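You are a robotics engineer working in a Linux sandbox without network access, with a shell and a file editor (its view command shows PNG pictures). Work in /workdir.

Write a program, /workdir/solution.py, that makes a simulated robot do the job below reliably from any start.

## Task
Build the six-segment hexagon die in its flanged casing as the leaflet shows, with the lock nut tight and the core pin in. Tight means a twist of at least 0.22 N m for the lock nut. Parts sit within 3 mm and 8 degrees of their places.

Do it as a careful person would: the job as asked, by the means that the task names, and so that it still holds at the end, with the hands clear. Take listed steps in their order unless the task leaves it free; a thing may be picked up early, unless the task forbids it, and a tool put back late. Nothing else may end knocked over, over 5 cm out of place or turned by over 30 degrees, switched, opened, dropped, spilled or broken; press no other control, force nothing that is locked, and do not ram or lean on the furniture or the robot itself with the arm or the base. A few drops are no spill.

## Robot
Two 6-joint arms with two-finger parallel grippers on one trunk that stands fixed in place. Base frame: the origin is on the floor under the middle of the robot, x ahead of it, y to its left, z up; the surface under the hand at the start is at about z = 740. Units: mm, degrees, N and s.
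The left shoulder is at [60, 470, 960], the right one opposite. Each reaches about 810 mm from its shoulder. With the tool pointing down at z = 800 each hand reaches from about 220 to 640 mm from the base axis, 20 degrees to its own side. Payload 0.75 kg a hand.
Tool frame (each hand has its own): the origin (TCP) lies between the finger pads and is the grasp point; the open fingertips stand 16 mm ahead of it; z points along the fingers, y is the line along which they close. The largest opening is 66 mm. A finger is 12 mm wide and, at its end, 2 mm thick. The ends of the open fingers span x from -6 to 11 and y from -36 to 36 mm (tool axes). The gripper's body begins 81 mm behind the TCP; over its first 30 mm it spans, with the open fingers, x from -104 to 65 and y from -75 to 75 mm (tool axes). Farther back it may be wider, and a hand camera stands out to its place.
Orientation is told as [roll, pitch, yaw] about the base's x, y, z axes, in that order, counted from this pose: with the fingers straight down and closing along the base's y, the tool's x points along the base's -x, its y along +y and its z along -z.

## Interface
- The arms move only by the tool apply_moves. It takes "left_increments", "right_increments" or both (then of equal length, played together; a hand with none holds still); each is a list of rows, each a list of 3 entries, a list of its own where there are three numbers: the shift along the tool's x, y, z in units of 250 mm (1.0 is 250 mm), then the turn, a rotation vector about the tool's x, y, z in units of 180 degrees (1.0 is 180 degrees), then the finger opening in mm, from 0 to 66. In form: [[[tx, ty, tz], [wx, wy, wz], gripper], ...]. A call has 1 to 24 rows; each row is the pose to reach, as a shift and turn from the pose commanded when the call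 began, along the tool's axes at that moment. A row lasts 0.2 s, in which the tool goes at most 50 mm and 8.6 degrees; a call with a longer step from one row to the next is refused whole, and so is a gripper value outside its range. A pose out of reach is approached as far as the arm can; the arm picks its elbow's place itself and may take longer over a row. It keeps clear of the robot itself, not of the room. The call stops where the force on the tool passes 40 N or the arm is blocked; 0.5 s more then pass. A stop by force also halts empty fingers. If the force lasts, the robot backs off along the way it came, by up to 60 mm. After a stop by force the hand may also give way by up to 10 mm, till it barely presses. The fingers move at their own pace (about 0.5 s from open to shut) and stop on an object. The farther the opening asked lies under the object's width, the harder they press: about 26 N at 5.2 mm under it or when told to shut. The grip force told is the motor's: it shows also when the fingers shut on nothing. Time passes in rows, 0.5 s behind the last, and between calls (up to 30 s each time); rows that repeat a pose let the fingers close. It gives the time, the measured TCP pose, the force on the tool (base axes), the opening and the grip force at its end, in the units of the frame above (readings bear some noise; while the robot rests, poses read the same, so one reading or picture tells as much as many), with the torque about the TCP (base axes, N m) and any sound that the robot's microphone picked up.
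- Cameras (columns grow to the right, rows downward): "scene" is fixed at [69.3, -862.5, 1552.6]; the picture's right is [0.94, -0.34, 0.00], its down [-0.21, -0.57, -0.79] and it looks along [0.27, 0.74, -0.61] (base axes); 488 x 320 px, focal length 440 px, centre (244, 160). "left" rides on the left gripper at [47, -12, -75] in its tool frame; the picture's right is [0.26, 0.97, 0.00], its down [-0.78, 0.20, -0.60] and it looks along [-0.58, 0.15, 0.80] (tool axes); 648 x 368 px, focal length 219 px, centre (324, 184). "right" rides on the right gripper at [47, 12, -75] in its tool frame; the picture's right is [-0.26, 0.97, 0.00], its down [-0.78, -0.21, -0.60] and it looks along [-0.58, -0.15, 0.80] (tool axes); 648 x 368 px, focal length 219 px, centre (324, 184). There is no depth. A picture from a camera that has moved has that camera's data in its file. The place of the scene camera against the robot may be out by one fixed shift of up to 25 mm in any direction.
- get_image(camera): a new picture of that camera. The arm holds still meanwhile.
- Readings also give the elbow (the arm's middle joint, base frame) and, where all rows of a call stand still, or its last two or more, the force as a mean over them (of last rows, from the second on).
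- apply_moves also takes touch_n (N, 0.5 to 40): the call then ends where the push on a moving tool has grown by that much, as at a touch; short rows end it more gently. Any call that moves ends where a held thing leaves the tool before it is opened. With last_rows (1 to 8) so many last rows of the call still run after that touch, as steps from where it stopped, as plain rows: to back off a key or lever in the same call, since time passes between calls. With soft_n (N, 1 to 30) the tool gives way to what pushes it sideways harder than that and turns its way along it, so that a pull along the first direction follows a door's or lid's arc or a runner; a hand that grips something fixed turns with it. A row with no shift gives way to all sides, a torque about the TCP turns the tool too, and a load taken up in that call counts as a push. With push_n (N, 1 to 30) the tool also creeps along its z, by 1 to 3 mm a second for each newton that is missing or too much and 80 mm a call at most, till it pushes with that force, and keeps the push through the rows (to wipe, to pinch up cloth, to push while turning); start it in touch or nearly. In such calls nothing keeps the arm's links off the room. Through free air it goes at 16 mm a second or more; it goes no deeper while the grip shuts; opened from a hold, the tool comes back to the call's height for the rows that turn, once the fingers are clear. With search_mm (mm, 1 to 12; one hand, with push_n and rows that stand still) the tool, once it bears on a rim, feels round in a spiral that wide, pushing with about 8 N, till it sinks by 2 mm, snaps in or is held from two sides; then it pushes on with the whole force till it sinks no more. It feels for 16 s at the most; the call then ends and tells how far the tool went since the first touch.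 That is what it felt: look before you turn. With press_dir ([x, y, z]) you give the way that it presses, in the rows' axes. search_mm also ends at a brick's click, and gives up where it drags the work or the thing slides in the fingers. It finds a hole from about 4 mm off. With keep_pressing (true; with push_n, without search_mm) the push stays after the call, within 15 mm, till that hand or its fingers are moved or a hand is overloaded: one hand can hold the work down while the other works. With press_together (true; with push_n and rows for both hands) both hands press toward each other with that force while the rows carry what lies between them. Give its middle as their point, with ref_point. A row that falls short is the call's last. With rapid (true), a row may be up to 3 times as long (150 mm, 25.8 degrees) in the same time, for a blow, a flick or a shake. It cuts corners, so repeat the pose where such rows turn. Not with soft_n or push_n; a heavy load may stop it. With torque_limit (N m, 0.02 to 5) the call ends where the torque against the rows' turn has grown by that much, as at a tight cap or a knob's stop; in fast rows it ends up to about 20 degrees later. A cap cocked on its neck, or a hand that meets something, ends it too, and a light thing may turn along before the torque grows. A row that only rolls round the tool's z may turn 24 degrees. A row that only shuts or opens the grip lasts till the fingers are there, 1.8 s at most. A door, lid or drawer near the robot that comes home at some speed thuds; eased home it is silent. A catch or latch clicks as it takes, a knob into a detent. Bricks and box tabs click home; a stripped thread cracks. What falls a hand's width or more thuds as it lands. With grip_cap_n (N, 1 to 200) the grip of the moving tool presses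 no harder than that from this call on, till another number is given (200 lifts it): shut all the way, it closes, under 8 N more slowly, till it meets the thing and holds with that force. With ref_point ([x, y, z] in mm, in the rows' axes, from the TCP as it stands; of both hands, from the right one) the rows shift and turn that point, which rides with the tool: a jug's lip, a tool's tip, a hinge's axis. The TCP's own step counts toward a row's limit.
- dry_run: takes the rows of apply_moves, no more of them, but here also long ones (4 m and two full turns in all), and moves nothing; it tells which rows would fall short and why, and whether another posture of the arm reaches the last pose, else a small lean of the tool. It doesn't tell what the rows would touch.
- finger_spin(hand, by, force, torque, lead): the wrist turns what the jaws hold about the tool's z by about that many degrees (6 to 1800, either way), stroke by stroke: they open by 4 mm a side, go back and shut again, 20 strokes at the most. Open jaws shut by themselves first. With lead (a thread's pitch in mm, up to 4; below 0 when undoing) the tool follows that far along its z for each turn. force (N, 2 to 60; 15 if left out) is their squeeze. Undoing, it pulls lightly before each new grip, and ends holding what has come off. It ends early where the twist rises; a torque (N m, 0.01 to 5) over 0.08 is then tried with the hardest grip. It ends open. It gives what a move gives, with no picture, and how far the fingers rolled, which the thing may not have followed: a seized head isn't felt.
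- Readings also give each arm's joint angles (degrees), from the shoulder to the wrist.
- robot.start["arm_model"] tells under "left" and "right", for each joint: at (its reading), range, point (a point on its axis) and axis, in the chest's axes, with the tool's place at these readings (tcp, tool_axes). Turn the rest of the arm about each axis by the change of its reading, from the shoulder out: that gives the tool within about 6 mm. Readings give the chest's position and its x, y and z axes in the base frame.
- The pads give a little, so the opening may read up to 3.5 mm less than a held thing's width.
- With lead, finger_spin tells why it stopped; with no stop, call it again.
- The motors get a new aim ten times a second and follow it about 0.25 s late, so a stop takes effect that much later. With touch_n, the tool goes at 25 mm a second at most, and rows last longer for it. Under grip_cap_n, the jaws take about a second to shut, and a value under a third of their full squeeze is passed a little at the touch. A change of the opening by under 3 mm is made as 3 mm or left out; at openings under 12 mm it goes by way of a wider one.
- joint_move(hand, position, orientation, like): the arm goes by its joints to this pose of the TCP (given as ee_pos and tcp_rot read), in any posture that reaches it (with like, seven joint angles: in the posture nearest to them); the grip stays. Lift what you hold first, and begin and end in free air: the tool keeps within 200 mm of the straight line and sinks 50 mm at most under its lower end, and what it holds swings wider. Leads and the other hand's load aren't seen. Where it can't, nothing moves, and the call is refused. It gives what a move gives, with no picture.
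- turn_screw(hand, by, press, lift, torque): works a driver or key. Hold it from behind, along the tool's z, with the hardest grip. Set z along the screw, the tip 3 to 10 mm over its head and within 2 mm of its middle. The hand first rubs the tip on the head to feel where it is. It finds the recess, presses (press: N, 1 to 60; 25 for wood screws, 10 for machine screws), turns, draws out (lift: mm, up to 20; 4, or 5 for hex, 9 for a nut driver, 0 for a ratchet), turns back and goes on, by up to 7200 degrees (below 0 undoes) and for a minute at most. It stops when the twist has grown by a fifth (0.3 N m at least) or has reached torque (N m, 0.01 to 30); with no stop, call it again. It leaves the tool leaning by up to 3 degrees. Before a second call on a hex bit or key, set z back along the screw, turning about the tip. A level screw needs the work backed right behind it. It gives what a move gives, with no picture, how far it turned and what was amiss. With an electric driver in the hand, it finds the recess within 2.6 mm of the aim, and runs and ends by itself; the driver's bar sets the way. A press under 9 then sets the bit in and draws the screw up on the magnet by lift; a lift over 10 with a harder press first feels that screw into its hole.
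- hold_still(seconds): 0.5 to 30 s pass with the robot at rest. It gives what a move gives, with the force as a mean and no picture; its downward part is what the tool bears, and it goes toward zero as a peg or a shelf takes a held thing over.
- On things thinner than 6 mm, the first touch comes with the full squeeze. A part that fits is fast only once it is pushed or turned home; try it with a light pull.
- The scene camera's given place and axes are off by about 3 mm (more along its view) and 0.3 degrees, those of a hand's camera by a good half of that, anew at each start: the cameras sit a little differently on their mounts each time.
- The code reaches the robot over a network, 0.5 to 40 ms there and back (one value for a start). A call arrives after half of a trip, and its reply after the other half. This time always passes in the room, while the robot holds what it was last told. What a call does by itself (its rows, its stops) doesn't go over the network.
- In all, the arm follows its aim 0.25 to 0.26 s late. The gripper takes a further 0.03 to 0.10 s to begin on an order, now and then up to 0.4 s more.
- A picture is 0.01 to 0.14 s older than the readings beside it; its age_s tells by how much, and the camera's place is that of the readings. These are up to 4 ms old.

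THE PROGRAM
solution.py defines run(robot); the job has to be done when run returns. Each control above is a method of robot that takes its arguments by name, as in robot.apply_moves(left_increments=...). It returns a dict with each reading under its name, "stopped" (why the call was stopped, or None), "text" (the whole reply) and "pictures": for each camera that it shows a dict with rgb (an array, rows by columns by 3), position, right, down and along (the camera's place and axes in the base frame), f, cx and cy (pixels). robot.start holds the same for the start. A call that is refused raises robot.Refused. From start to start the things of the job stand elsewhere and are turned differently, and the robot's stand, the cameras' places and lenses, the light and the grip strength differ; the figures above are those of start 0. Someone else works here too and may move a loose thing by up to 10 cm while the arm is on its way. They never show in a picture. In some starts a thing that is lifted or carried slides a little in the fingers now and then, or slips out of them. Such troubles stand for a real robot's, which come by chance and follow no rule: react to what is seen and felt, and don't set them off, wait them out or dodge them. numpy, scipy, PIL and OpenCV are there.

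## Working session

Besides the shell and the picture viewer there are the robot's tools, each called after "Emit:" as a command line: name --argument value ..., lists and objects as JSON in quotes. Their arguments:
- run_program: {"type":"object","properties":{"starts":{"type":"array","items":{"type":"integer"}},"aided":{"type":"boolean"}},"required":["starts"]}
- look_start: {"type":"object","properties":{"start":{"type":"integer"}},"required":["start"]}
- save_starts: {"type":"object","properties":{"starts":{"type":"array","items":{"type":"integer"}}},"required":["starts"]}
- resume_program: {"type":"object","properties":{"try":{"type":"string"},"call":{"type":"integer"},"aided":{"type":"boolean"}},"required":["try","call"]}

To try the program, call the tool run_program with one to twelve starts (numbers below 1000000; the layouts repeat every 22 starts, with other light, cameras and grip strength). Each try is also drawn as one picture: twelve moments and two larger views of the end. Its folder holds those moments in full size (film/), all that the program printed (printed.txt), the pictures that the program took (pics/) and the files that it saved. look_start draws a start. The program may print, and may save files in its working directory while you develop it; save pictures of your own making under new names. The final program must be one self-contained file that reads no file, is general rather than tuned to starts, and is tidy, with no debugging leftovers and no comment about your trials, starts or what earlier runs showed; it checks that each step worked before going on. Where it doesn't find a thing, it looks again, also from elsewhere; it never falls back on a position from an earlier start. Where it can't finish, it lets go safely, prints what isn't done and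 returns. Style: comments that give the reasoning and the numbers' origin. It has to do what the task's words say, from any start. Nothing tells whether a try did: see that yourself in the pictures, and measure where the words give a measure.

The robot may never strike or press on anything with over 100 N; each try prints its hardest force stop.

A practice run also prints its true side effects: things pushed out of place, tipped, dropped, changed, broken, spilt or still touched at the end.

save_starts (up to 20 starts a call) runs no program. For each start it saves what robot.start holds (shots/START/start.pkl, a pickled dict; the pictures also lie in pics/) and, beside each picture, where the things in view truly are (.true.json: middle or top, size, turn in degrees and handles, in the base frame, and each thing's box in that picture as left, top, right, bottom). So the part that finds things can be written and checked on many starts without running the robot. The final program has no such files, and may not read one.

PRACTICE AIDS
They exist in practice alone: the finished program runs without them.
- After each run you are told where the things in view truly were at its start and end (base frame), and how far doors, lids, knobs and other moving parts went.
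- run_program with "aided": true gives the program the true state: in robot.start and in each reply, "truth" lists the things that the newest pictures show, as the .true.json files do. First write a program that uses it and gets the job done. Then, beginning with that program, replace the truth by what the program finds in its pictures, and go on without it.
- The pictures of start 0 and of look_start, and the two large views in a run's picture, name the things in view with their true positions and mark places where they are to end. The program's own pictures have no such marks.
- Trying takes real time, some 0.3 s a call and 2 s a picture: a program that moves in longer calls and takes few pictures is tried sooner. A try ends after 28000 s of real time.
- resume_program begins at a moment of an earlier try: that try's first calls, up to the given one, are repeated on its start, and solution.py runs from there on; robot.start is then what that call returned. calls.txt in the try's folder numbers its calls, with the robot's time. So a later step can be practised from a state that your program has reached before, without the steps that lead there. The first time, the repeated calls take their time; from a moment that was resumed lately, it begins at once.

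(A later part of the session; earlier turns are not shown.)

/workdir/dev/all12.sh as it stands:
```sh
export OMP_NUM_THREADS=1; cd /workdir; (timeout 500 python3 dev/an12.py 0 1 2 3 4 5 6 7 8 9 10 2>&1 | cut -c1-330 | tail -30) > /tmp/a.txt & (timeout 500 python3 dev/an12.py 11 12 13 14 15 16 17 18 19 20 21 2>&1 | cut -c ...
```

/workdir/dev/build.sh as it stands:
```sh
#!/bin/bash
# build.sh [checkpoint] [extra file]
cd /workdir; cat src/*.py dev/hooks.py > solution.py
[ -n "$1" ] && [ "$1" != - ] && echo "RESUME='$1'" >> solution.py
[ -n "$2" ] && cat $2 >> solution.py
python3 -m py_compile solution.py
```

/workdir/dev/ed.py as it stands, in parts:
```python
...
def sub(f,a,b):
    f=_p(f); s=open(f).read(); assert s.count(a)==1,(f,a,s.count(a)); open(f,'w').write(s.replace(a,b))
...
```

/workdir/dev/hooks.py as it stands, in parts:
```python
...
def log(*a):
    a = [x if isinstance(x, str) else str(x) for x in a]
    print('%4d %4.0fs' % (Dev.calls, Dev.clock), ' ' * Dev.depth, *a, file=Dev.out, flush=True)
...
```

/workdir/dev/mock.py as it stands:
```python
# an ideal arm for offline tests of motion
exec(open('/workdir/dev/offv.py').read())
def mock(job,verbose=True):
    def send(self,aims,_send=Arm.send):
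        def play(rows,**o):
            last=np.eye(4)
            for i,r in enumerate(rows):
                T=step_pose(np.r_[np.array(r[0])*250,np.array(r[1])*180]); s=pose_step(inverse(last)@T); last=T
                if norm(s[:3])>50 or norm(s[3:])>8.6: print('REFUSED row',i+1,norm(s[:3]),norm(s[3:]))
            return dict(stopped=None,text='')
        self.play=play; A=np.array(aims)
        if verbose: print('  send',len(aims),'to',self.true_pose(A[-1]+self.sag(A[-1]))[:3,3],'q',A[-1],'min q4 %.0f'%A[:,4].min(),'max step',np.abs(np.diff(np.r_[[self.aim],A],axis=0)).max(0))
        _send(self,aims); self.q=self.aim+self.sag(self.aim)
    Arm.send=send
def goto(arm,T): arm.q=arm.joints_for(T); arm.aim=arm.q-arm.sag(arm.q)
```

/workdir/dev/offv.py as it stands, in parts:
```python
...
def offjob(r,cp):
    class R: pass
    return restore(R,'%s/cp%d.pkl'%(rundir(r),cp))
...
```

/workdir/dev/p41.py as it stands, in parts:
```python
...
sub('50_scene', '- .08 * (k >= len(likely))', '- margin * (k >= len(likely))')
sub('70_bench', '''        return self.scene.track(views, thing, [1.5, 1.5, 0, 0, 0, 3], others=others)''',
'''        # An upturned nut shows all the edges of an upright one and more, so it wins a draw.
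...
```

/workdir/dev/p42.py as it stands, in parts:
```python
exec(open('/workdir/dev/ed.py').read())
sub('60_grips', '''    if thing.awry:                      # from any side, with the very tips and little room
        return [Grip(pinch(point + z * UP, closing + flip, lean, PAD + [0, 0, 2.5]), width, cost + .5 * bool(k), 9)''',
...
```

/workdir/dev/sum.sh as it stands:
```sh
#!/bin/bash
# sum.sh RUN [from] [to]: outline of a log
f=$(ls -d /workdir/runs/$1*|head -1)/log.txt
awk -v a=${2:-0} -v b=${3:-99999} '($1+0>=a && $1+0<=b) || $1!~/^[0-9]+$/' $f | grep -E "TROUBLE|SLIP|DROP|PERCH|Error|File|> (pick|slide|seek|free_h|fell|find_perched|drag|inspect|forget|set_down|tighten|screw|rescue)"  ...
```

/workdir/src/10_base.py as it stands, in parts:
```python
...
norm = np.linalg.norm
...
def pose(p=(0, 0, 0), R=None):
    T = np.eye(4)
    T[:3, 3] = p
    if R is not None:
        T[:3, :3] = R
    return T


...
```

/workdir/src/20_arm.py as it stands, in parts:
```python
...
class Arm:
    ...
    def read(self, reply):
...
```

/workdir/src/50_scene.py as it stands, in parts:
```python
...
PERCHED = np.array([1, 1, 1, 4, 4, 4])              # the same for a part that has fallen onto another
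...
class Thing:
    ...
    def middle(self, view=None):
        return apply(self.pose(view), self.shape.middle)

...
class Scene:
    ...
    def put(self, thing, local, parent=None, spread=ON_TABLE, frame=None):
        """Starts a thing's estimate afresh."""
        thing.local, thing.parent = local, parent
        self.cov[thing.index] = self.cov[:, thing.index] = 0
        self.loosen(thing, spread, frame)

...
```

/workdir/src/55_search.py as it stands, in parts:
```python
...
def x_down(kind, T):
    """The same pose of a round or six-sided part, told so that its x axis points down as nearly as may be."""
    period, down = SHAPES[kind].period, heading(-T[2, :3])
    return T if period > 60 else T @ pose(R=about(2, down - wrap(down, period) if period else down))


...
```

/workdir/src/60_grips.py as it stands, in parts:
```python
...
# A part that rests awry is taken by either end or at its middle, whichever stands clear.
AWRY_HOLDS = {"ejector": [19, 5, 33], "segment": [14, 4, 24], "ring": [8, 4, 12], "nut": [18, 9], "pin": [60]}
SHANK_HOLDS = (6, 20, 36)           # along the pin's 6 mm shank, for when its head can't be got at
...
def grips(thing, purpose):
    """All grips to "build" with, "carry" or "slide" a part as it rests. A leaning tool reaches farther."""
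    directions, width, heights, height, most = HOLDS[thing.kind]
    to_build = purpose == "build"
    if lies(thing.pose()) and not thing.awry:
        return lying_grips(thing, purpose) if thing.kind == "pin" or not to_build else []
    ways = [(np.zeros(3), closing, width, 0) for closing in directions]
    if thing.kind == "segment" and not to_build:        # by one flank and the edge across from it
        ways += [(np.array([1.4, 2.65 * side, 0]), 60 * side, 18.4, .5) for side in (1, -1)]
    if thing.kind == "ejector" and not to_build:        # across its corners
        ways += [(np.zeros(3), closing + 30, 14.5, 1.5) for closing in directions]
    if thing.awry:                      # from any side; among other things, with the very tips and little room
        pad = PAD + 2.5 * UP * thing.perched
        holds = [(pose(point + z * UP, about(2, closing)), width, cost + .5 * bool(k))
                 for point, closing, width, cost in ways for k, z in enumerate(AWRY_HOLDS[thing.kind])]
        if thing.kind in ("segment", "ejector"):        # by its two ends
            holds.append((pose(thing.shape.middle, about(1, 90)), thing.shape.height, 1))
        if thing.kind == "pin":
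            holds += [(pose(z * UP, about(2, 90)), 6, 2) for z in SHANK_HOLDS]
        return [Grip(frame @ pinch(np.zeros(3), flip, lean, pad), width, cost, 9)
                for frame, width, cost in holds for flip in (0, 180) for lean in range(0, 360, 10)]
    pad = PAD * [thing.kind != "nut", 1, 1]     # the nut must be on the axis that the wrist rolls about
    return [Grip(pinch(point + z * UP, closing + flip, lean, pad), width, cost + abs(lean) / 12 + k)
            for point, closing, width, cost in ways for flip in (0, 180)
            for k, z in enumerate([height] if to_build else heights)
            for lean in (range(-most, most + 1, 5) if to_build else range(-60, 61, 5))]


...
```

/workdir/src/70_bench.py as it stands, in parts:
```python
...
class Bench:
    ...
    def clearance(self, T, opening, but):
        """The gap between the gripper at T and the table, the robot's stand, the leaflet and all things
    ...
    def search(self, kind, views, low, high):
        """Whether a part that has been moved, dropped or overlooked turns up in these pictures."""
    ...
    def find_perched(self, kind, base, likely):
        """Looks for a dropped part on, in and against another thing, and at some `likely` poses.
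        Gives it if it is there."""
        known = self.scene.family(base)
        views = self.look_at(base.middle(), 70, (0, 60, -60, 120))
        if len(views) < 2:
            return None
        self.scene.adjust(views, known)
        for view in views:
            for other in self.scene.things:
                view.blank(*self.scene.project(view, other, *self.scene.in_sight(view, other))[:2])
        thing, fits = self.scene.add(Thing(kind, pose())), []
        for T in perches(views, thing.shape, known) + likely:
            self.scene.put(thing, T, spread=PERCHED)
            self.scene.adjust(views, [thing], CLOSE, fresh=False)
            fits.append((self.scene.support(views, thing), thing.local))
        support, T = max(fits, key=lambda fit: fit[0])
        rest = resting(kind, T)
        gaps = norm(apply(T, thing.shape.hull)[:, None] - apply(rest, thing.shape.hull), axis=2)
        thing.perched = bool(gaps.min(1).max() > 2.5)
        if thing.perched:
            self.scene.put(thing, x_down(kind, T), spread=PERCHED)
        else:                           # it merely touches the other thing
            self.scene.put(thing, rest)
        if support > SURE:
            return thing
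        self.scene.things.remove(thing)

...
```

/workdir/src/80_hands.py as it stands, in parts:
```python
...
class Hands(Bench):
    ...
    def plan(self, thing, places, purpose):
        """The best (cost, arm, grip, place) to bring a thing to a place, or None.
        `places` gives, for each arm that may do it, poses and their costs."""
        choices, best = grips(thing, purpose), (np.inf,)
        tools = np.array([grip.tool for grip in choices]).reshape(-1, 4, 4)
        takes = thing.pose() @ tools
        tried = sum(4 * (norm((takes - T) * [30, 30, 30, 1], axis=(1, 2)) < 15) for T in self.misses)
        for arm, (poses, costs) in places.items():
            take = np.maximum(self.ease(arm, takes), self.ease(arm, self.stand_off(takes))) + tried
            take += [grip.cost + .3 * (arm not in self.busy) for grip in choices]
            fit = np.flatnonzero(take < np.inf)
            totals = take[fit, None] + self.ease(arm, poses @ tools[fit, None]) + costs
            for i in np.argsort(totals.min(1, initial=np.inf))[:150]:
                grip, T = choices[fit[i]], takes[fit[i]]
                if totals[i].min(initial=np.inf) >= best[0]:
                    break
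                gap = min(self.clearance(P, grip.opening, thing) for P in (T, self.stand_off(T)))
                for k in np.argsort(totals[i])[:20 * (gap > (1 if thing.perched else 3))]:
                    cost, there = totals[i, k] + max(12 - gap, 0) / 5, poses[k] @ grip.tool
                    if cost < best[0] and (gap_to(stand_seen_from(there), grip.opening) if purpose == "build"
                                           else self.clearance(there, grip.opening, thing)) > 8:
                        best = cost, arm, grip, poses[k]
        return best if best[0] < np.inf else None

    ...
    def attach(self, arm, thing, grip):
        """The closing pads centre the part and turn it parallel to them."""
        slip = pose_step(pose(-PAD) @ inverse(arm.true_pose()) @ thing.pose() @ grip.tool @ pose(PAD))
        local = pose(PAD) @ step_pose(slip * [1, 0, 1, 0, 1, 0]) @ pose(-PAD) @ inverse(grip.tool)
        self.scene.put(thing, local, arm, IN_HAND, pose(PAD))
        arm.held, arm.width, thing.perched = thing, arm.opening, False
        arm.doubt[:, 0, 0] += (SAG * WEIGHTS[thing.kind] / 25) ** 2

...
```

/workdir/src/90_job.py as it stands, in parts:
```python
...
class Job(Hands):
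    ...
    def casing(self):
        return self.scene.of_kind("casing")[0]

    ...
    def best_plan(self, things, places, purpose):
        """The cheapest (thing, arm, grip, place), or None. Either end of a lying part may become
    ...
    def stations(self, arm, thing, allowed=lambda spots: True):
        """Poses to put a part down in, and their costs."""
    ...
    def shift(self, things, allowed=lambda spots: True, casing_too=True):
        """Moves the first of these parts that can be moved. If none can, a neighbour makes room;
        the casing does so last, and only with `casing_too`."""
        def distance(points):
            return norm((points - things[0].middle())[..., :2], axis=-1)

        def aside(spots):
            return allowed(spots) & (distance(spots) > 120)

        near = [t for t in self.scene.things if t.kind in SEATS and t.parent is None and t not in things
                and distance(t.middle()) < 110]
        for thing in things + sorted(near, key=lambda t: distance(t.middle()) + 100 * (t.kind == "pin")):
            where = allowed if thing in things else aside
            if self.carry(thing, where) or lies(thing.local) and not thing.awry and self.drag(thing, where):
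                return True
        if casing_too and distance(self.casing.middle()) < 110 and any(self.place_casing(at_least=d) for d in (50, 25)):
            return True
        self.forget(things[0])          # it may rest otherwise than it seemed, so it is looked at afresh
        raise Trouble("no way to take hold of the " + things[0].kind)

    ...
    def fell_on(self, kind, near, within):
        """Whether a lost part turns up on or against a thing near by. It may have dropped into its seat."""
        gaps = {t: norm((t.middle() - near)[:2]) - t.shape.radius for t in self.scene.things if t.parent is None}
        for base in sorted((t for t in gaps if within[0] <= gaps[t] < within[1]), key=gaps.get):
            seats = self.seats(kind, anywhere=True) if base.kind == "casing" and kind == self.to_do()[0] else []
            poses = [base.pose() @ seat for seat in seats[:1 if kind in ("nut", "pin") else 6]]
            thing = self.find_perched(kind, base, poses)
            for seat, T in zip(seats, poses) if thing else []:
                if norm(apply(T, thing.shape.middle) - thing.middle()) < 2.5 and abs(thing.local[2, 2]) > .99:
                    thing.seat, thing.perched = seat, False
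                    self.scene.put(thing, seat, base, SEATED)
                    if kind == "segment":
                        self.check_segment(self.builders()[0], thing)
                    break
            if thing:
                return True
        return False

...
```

```bash
cd /workdir && python - <<'E'
import glob,re
for f in sorted(glob.glob('runs/0[2-4]*/log.txt')):
    L=open(f).read().split('\n'); n=0; i0=None
    for i,l in enumerate(L):
        if '> feel' in l: i0=i; n+=1
        if '< feel' in l and i0 is not None:
            seg=L[i0:i+1]
            if any('sink' in s for s in seg):
                ms=[re.search(r'miss \[([^\]]*)\]',s).group(1).split()[2] for s in seg if ' c miss' in s]
                print(f.split('/')[1],'no',n,ms,l.split()[-1])
            i0=None
E
```

```text
030_start48 no 3 ['-3.2', '-7.3', '-0.8', '-5.5', '-0.3'] 0.50
031_start59 no 6 ['-2.8', '-7.3', '-2.0', '-5.2', '0.5'] 0.24
033_start88 no 1 ['-1.0', '-9.8', '-5.1', '-5.4', '-0.2'] 0.42
036_start134 no 5 ['0.4', '-6.9', '-1.8', '-6.8', '-1.8', '-6.8', '-2.0', '1.3'] 1.84
```

```bash
cd /workdir && rm -rf src_bak9 && cp -r src src_bak9 && sed -n 15,50p src/50_scene.py; grep -n "BOSS\b\|BOSS_TOP =\|POCKET" src/30_shapes.py src/10_base.py | head; cat dev/x151.py; cat dev/ed.py
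```

```text
    """Turns a small step in the frame T into one in the frame that T is given in."""
    R, p = T[:3, :3], T[:3, 3]
    return np.block([[R, np.cross(p, R.T).T * RAD], [np.zeros((3, 3)), R]])


class Thing:
    """A part, with its pose relative to what carries it: the table (None), an arm or another part."""

    def __init__(self, kind, local, parent=None, shape=None):
        self.kind, self.local, self.parent = kind, local, parent
        self.shape = shape or SHAPES[kind]
        self.index = None               # of its pose among the scene's unknowns
        self.seat = None                # where it was put in the casing
        self.perched = False            # it has fallen onto another thing
        self.trail = []                 # places that it has been dragged from, and need not return to

    def pose(self, view=None):
        if self.parent is None:
            return self.local
        if isinstance(self.parent, Thing):
            return self.parent.pose(view) @ self.local
        return (view.tool if view and view.arm is self.parent else self.parent.true_pose()) @ self.local

    @property
    def awry(self):
        """Whether it rests in a way that it has to be got out of by whatever grip there is."""
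        toppled = self.kind in ("nut", "ring") and self.parent is None and self.local[2, 2] < .9
        return self.perched or toppled

    def middle(self, view=None):
        return apply(self.pose(view), self.shape.middle)

    def corners(self):
        return apply(self.pose(), self.shape.hull)


src/30_shapes.py:103:HOLE_FLOOR, POCKET_FLOOR, BOSS_TOP = 8.0, 22.0, 34.0
def EXTRA(job):
    for a in job.arms: a.read(job.robot.start); a.resync()
    _step = Job.step
    def step(self, t):
        if len(self.built('segment')) >= 2 or Dev.calls > 330: raise RuntimeError('enough')
        return _step(self, t)
    Job.step = step
    try: job.count_segments(job.arms[1])
    except Trouble as e: print(e)
    job.run()
def _p(f): return '/workdir/'+f if '/' in f else '/workdir/src/%s.py'%f
def sub(f,a,b):
    f=_p(f); s=open(f).read(); assert s.count(a)==1,(f,a,s.count(a)); open(f,'w').write(s.replace(a,b))
def between(f,a,b,new):
    f=_p(f); s=open(f).read(); i=s.index(a); j=s.index(b,i) if b else len(s); open(f,'w').write(s[:i]+new+s[j:])
```

```bash
cd /workdir && python - <<'E'
exec(open('dev/ed.py').read())
sub('50_scene','''        self.trail = [] ''','''        self.in_pocket = False          # and that is the casing's pocket, where there is least room to get at it
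        self.trail = [] ''')
sub('70_bench','''        if thing.perched:
            self.scene.put(thing, x_down(kind, T), spread=PERCHED)
''','''        if thing.perched:
            self.scene.put(thing, x_down(kind, T), spread=PERCHED)
            thing.in_pocket = kind == "segment" and base.kind == "casing" and norm((thing.middle() - base.middle())[:2]) < 18
''')
sub('80_hands','arm.held, arm.width, thing.perched = thing, arm.opening, False','arm.held, arm.width, thing.perched, thing.in_pocket = thing, arm.opening, False, False')
sub('80_hands','''                for k in np.argsort(totals[i])[:20 * (gap > (1 if thing.perched else 3))]:
                    cost, there = totals[i, k] + max(12 - gap, 0) / 5, poses[k] @ grip.tool
''','''                for k in np.argsort(totals[i])[:20 * (gap > least)]:
                    cost, there = totals[i, k] + max(12 - gap, 0) / 5 + 3 * max(1 - gap, 0), poses[k] @ grip.tool
''')
sub('80_hands','''        takes = thing.pose() @ tools
''','''        takes = thing.pose() @ tools
        least = -1 if thing.in_pocket else 1 if thing.perched else 3        # gap; in need, a fingertip may graze
''')
sub('60_grips','"segment": [14, 4, 24]','"segment": [14, 3, 25]')
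sub('60_grips','width, cost, 9)\n','width, cost, 6 if thing.in_pocket else 9)\n')
sub('90_job','thing.seat, thing.perched = seat, False','thing.seat, thing.perched, thing.in_pocket = seat, False, False')
sub('90_job','''        if casing_too and distance(self.casing.middle()) < 110 and any(''','''        casing_too &= not things[0].in_pocket       # it would only ride along
        if casing_too and distance(self.casing.middle()) < 110 and any(''')
E
awk 'length>122{print FILENAME": "FNR": "length}' src/*.py; grep -n "def restore" -A22 dev/hooks.py | head -50; grep -n "POCKET\|pocket" src/30_shapes.py | head
```

```text
src/70_bench.py: 269: 125
112:def restore(robot, path):
113-    st = pickle.load(open(os.path.join('/workdir', path), 'rb')); job = Job.__new__(Job); job.__dict__.update(st['rest']); job.robot = robot; job.arms = []
114-    for d in st['arms']:
115-        a = Arm.__new__(Arm); a.__dict__.update(d); a.robot = robot; a.held = None; job.arms.append(a)
116-    job.scene = Scene(job.arms); job.scene.cov = st['cov']; job.busy = {a for a in job.arms if a.name in st['busy']}
117-    job.shaken = []; job.__dict__.setdefault('lost', []); job.__dict__.setdefault('surveys', 0); job.__dict__.setdefault('misses', []); job.__dict__.setdefault('idle', [.07]); job.__dict__.setdefault('twist', 0); job.__dict__.setdefault('mirages', [])
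118-    for k, l, i, p, *seat in st['things']:
119-        t = Thing(k, l, p); t.index = i; job.scene.things.append(t)
120-        if p and not seat:
121-            R = about(2, round(heading(l[:3, 0]) / 60) * 60); seat = [pose(SEATS[k] * UP + R[:, 0] * SEGMENT_SEAT * (k == 'segment'), R)]
122-        t.seat = seat[0] if seat else None; t.perched = bool(seat[1:] and seat[1])
123-    for t in job.scene.things: t.parent = job.casing if t.parent else None
124-    Dev.n = st['n']; Dev.calls = st['calls']
125-    return job
126-_build = Job.build
127-_step = Job.step
128-def step(self, troubles):
129-    if not any(a.held for a in self.arms): checkpoint(self)
130-    if not getattr(Dev, 'listed', 0): Dev.listed = 1; log('things', *[brief(t) for t in self.scene.things])
131-    return _step(self, troubles)
132-Job.step = step
133-_roll = Arm.roll
134-def roll(self, by, rate, **k):
103:HOLE_FLOOR, POCKET_FLOOR, BOSS_TOP = 8.0, 22.0, 34.0
```

```bash
cd /workdir && python - <<'E'
exec(open('dev/ed.py').read())
sub('70_bench','''            thing.in_pocket = kind == "segment" and base.kind == "casing" and norm((thing.middle() - base.middle())[:2]) < 18
''','''            off_axis = norm((thing.middle() - base.middle())[:2])       # the pocket's walls are 19 mm from it
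            thing.in_pocket = (kind, base.kind) == ("segment", "casing") and off_axis < 19
''')
E
sed -n 100,135p src/30_shapes.py
cat > /tmp/d1.py <<'E'
exec(open('/workdir/dev/mock.py').read())
job=offjob('042_start151',179)
th=[t for t in job.scene.things if t.perched][0]; th.in_pocket=True
import time; t0=time.time()
p=job.best_plan([th], {arm: job.stations(arm, th) for arm in job.arms}, "carry")
print(time.time()-t0)
_,arm,g,place=p; T=th.pose()@g.tool
print(arm.name,g.width,g.opening,T.round(2),job.clearance(T,g.opening,th),place.round(2), sep='\n')
E
OMP_NUM_THREADS=1 python /tmp/d1.py 2>&1 | tail -20
```

```text
# The parts' sizes were measured in the hand cameras' pictures. A small chamfer shows as one edge.
SEGMENT_SEAT = 12.9                 # from the die's axis to the middle of a seated segment
HOLE_FLOOR, POCKET_FLOOR, BOSS_TOP = 8.0, 22.0, 34.0
WEDGE = np.array([[-5.95, -3.7], [5.95, -10.6], [5.95, 10.6], [-5.95, 3.7]])     # the die's axis lies along -x
FLANGE = np.r_[polygon(72, 46, 2.5)[np.abs(polygon(72, 46, 2.5)[:, 1]) < 28], oblong(71.2, 58.3)]
FLANGE = FLANGE[np.argsort(np.arctan2(FLANGE[:, 1], FLANGE[:, 0]))]
SHAPES = {
    "casing": Shape([[(0, FLANGE), (21.6, FLANGE)], [(21.6, circle(50)), (33, circle(50)), (BOSS_TOP, circle(48.3))]],
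                    [[(21.5, hexagon(39)), (BOSS_TOP, hexagon(39))],
                     [(HOLE_FLOOR, hexagon(14.8)), (21.5, hexagon(14.8))]], 180),
    "ejector": Shape([[(.6, hexagon(13.4)), (37.4, hexagon(13.4))]], [[(.6, circle(6.4)), (37.4, circle(6.4))]], 60),
    "segment": Shape([[(.55, WEDGE), (27.45, WEDGE)]]),
    "ring": Shape([[(0, circle(49)), (16, circle(49))]], [[(0, hexagon(39.2)), (16, hexagon(39.2))]], 60),
    "nut": Shape([[(0, circle(58)), (30, circle(58))]],
                 [[(0, circle(51)), (24, circle(51))], [(24, circle(25)), (30, circle(25))]], 0, 25),
    "pin": Shape([[(0, circle(6)), (53, circle(6))], [(53, circle(12)), (66, circle(12))]], period=0),
    "block": Shape([[(0, oblong(98, 56)), (26, oblong(98, 56))]], period=180),
}

# A finger in the tool frame, its pad at y = 0 and its back towards +y: a wedge, and a bulge at its root.
FINGER = np.array([[-.9, -.2, 16.1], [8.4, -.2, 16.1], [-.9, 2.6, 16.1], [8.4, 2.6, 16.1],
                   [-27.8, 7.0, -60], [24.2, 7.0, -60], [24.2, 34.4, -60], [-27.8, 34.4, -60]])
FEELER = FINGER + [0, 0, 2] * (FINGER[:, 2:] > 0)       # the tips touch 2 mm ahead of what the camera shows of them
FINGER_ROOT = np.array([[x, y, z] for x in (-26, 23)
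                        for y, z in ((8, -45), (8, -75), (50, -75), (46, -48), (36, -38), (26, -38))], float)


def on_finger(points, side, opening):
    return (points + [0, opening / 2, 0]) * [1, side, 1]
1.29256010055542
left
12
18
[[ -0.2  -0.9  -0.2 412.9]
 [ -0.5   0.3  -0.8 -78.0]
 [  0.8  -0.1  -0.6 790.4]
 [  0.0   0.0   0.0   1.0]]
0.3404286031171182
[[  0.9   0.3   0.0 348.0]
 [ -0.3   0.9   0.0  -8.0]
 [  0.0   0.0   1.0 740.0]
 [  0.0   0.0   0.0   1.0]]
```

```bash
cd /workdir && sed -i 's/Dev.calls > 330/Dev.calls > 300/' dev/x151.py && dev/build.sh runs/041_start151/cp133.pkl dev/x151.py && python -m py_compile solution.py
```

```text
(no output)
```

Emit:
resume_program --try "040_start151" --call 146

```text
start 151: the program ran to its end; ended at 563 s after 146 calls; force stops 0; side effects: none; picture: runs/043_start151/film.png
truly, at the start (base frame, mm): flanged casing middle [414.0, -105.0, 757.0], turned -73.0 degrees; hex ejector middle [520.0, -121.0, 759.0], turned 88.0 degrees; carbide segment middle [307.0, 158.0, 754.0], turned 118.0 degrees; carbide segment middle [560.0, 69.0, 754.0], turned 105.0 degrees; carbide segment middle [489.0, 86.0, 754.0], turned -91.0 degrees; carbide segment middle [528.0, -65.0, 754.0], turned -32.0 degrees; carbide segment middle [491.0, -7.0, 754.0], turned -161.0 degrees; carbide segment middle [627.0, -189.0, 754.0], turned 10.0 degrees; clamp ring middle [523.0, 215.0, 748.0], turned 147.0 degrees; core pin middle [522.0, -236.0, 779.0], turned -97.0 degrees; lock nut middle [401.0, -215.0, 755.0], turned 113.0 degrees; blue piercing punch middle [560.0, 371.0, 779.0], turned -90.0 degrees; yellow hexagon punch middle [560.0, 415.0, 778.0], turned -90.0 degrees; keeper disc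 middle [440.0, 425.0, 748.0], turned -75.0 degrees; punch stand middle [560.0, 415.0, 752.0], turned -90.0 degrees; thumb nut middle [335.0, 450.0, 748.0], turned -90.0 degrees
truly, at the end (base frame, mm): flanged casing middle [332.0, -3.0, 757.0], turned -74.0 degrees; hex ejector middle [332.0, -3.0, 767.0], turned 105.0 degrees; carbide segment middle [344.0, -7.0, 776.0], turned -14.0 degrees; carbide segment middle [335.0, -15.0, 776.0], turned -74.0 degrees; carbide segment middle [491.0, -7.0, 754.0], turned -161.0 degrees; carbide segment middle [627.0, -189.0, 754.0], turned 10.0 degrees; core pin middle [522.0, -236.0, 779.0], turned -97.0 degrees; lock nut middle [401.0, -215.0, 755.0], turned 113.0 degrees; pin block middle [525.0, -215.0, 753.0], turned -97.0 degrees
a segment does not show in its seat
EXC RuntimeError('enough')
calls 279 real 344 cpu 59 {'joint': (2, 1), 'apply': (114, 259), 'get_i': (30, 23)}
```

```bash
cd /workdir; dev/sum.sh 043_start151 | grep -v inspect | cut -c1-200 | head -50
```

```text
146 > forget segment@[404 -101 776]
146 TROUBLE a segment does not show in its seat
146 > seek segment [404 -101 740]
153 > fell_on segment [404 -101 740] (-inf,40)
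153 > find_perched segment casing@[417 -104 757] ([413 -91 762] y108,[404 -101 762] y168,[408 -113 7
166 PERCH segment on casing 0.71 [-11 4 21] tilt 54 None None
166 > pick left segment@[405 -99 778] ( 0 w 12)
180 > set_down left [348 -8 740] y-20
192 > pick right segment@[347 -8 754] ( 0 w 12)
228 > slide right casing@[417 -104 757] ( 0 w 50) [330 0 740] y108
245 > pick left segment@[306 163 754] ( 0 w 12)
 File "solution.py", line 2489, in run
 File "solution.py", line 2504, in EXTRA
 File "solution.py", line 2318, in run
 File "solution.py", line 2499, in step
 if len(self.built('segment')) >= 2 or Dev.calls > 300: raise RuntimeError('enough')
RuntimeError: enough
```

```bash
cd /workdir && cat src/*.py > solution.py && python -m py_compile solution.py && wc -l solution.py && awk 'length>122{print FNR": "length}' solution.py; python -m pyflakes solution.py 2>/dev/null | head; grep -n -i "start [0-9]\|trial\|earlier run\|debug\|pickle\|open(\|truth" solution.py | head; (timeout 400 bash dev/all12.sh > /tmp/after.txt 2>&1; diff /tmp/before.txt /tmp/after.txt | head -20; wc -l /tmp/before.txt /tmp/after.txt); cat src/*.py > solution.py; cp solution.py final_v3.py; rm -rf src_bak10; cp -r src src_bak10
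```

```text
2329 solution.py
7c7
< 6 15 3s l:SLIDEcas25>(460,110) r:eje10>(266,23 L180) l:eje40>(288,64) l:eje0 l:seg0 l:seg0 l:seg10 l:seg5 l:SLIDEcas0>(320,0) r:seg0 l:seg45>(468,112) l:seg0 r:rin0 r:nut0 r:pin5
---
> 6 15 2s l:SLIDEcas25>(460,110) r:eje10>(266,23 L180) l:eje40>(288,64) l:eje0 l:seg0 l:seg0 l:seg10 l:seg5 l:SLIDEcas0>(320,0) r:seg0 l:seg45>(468,112) l:seg0 r:rin0 r:nut0 r:pin5
  22 /tmp/before.txt
  22 /tmp/after.txt
  44 total
```

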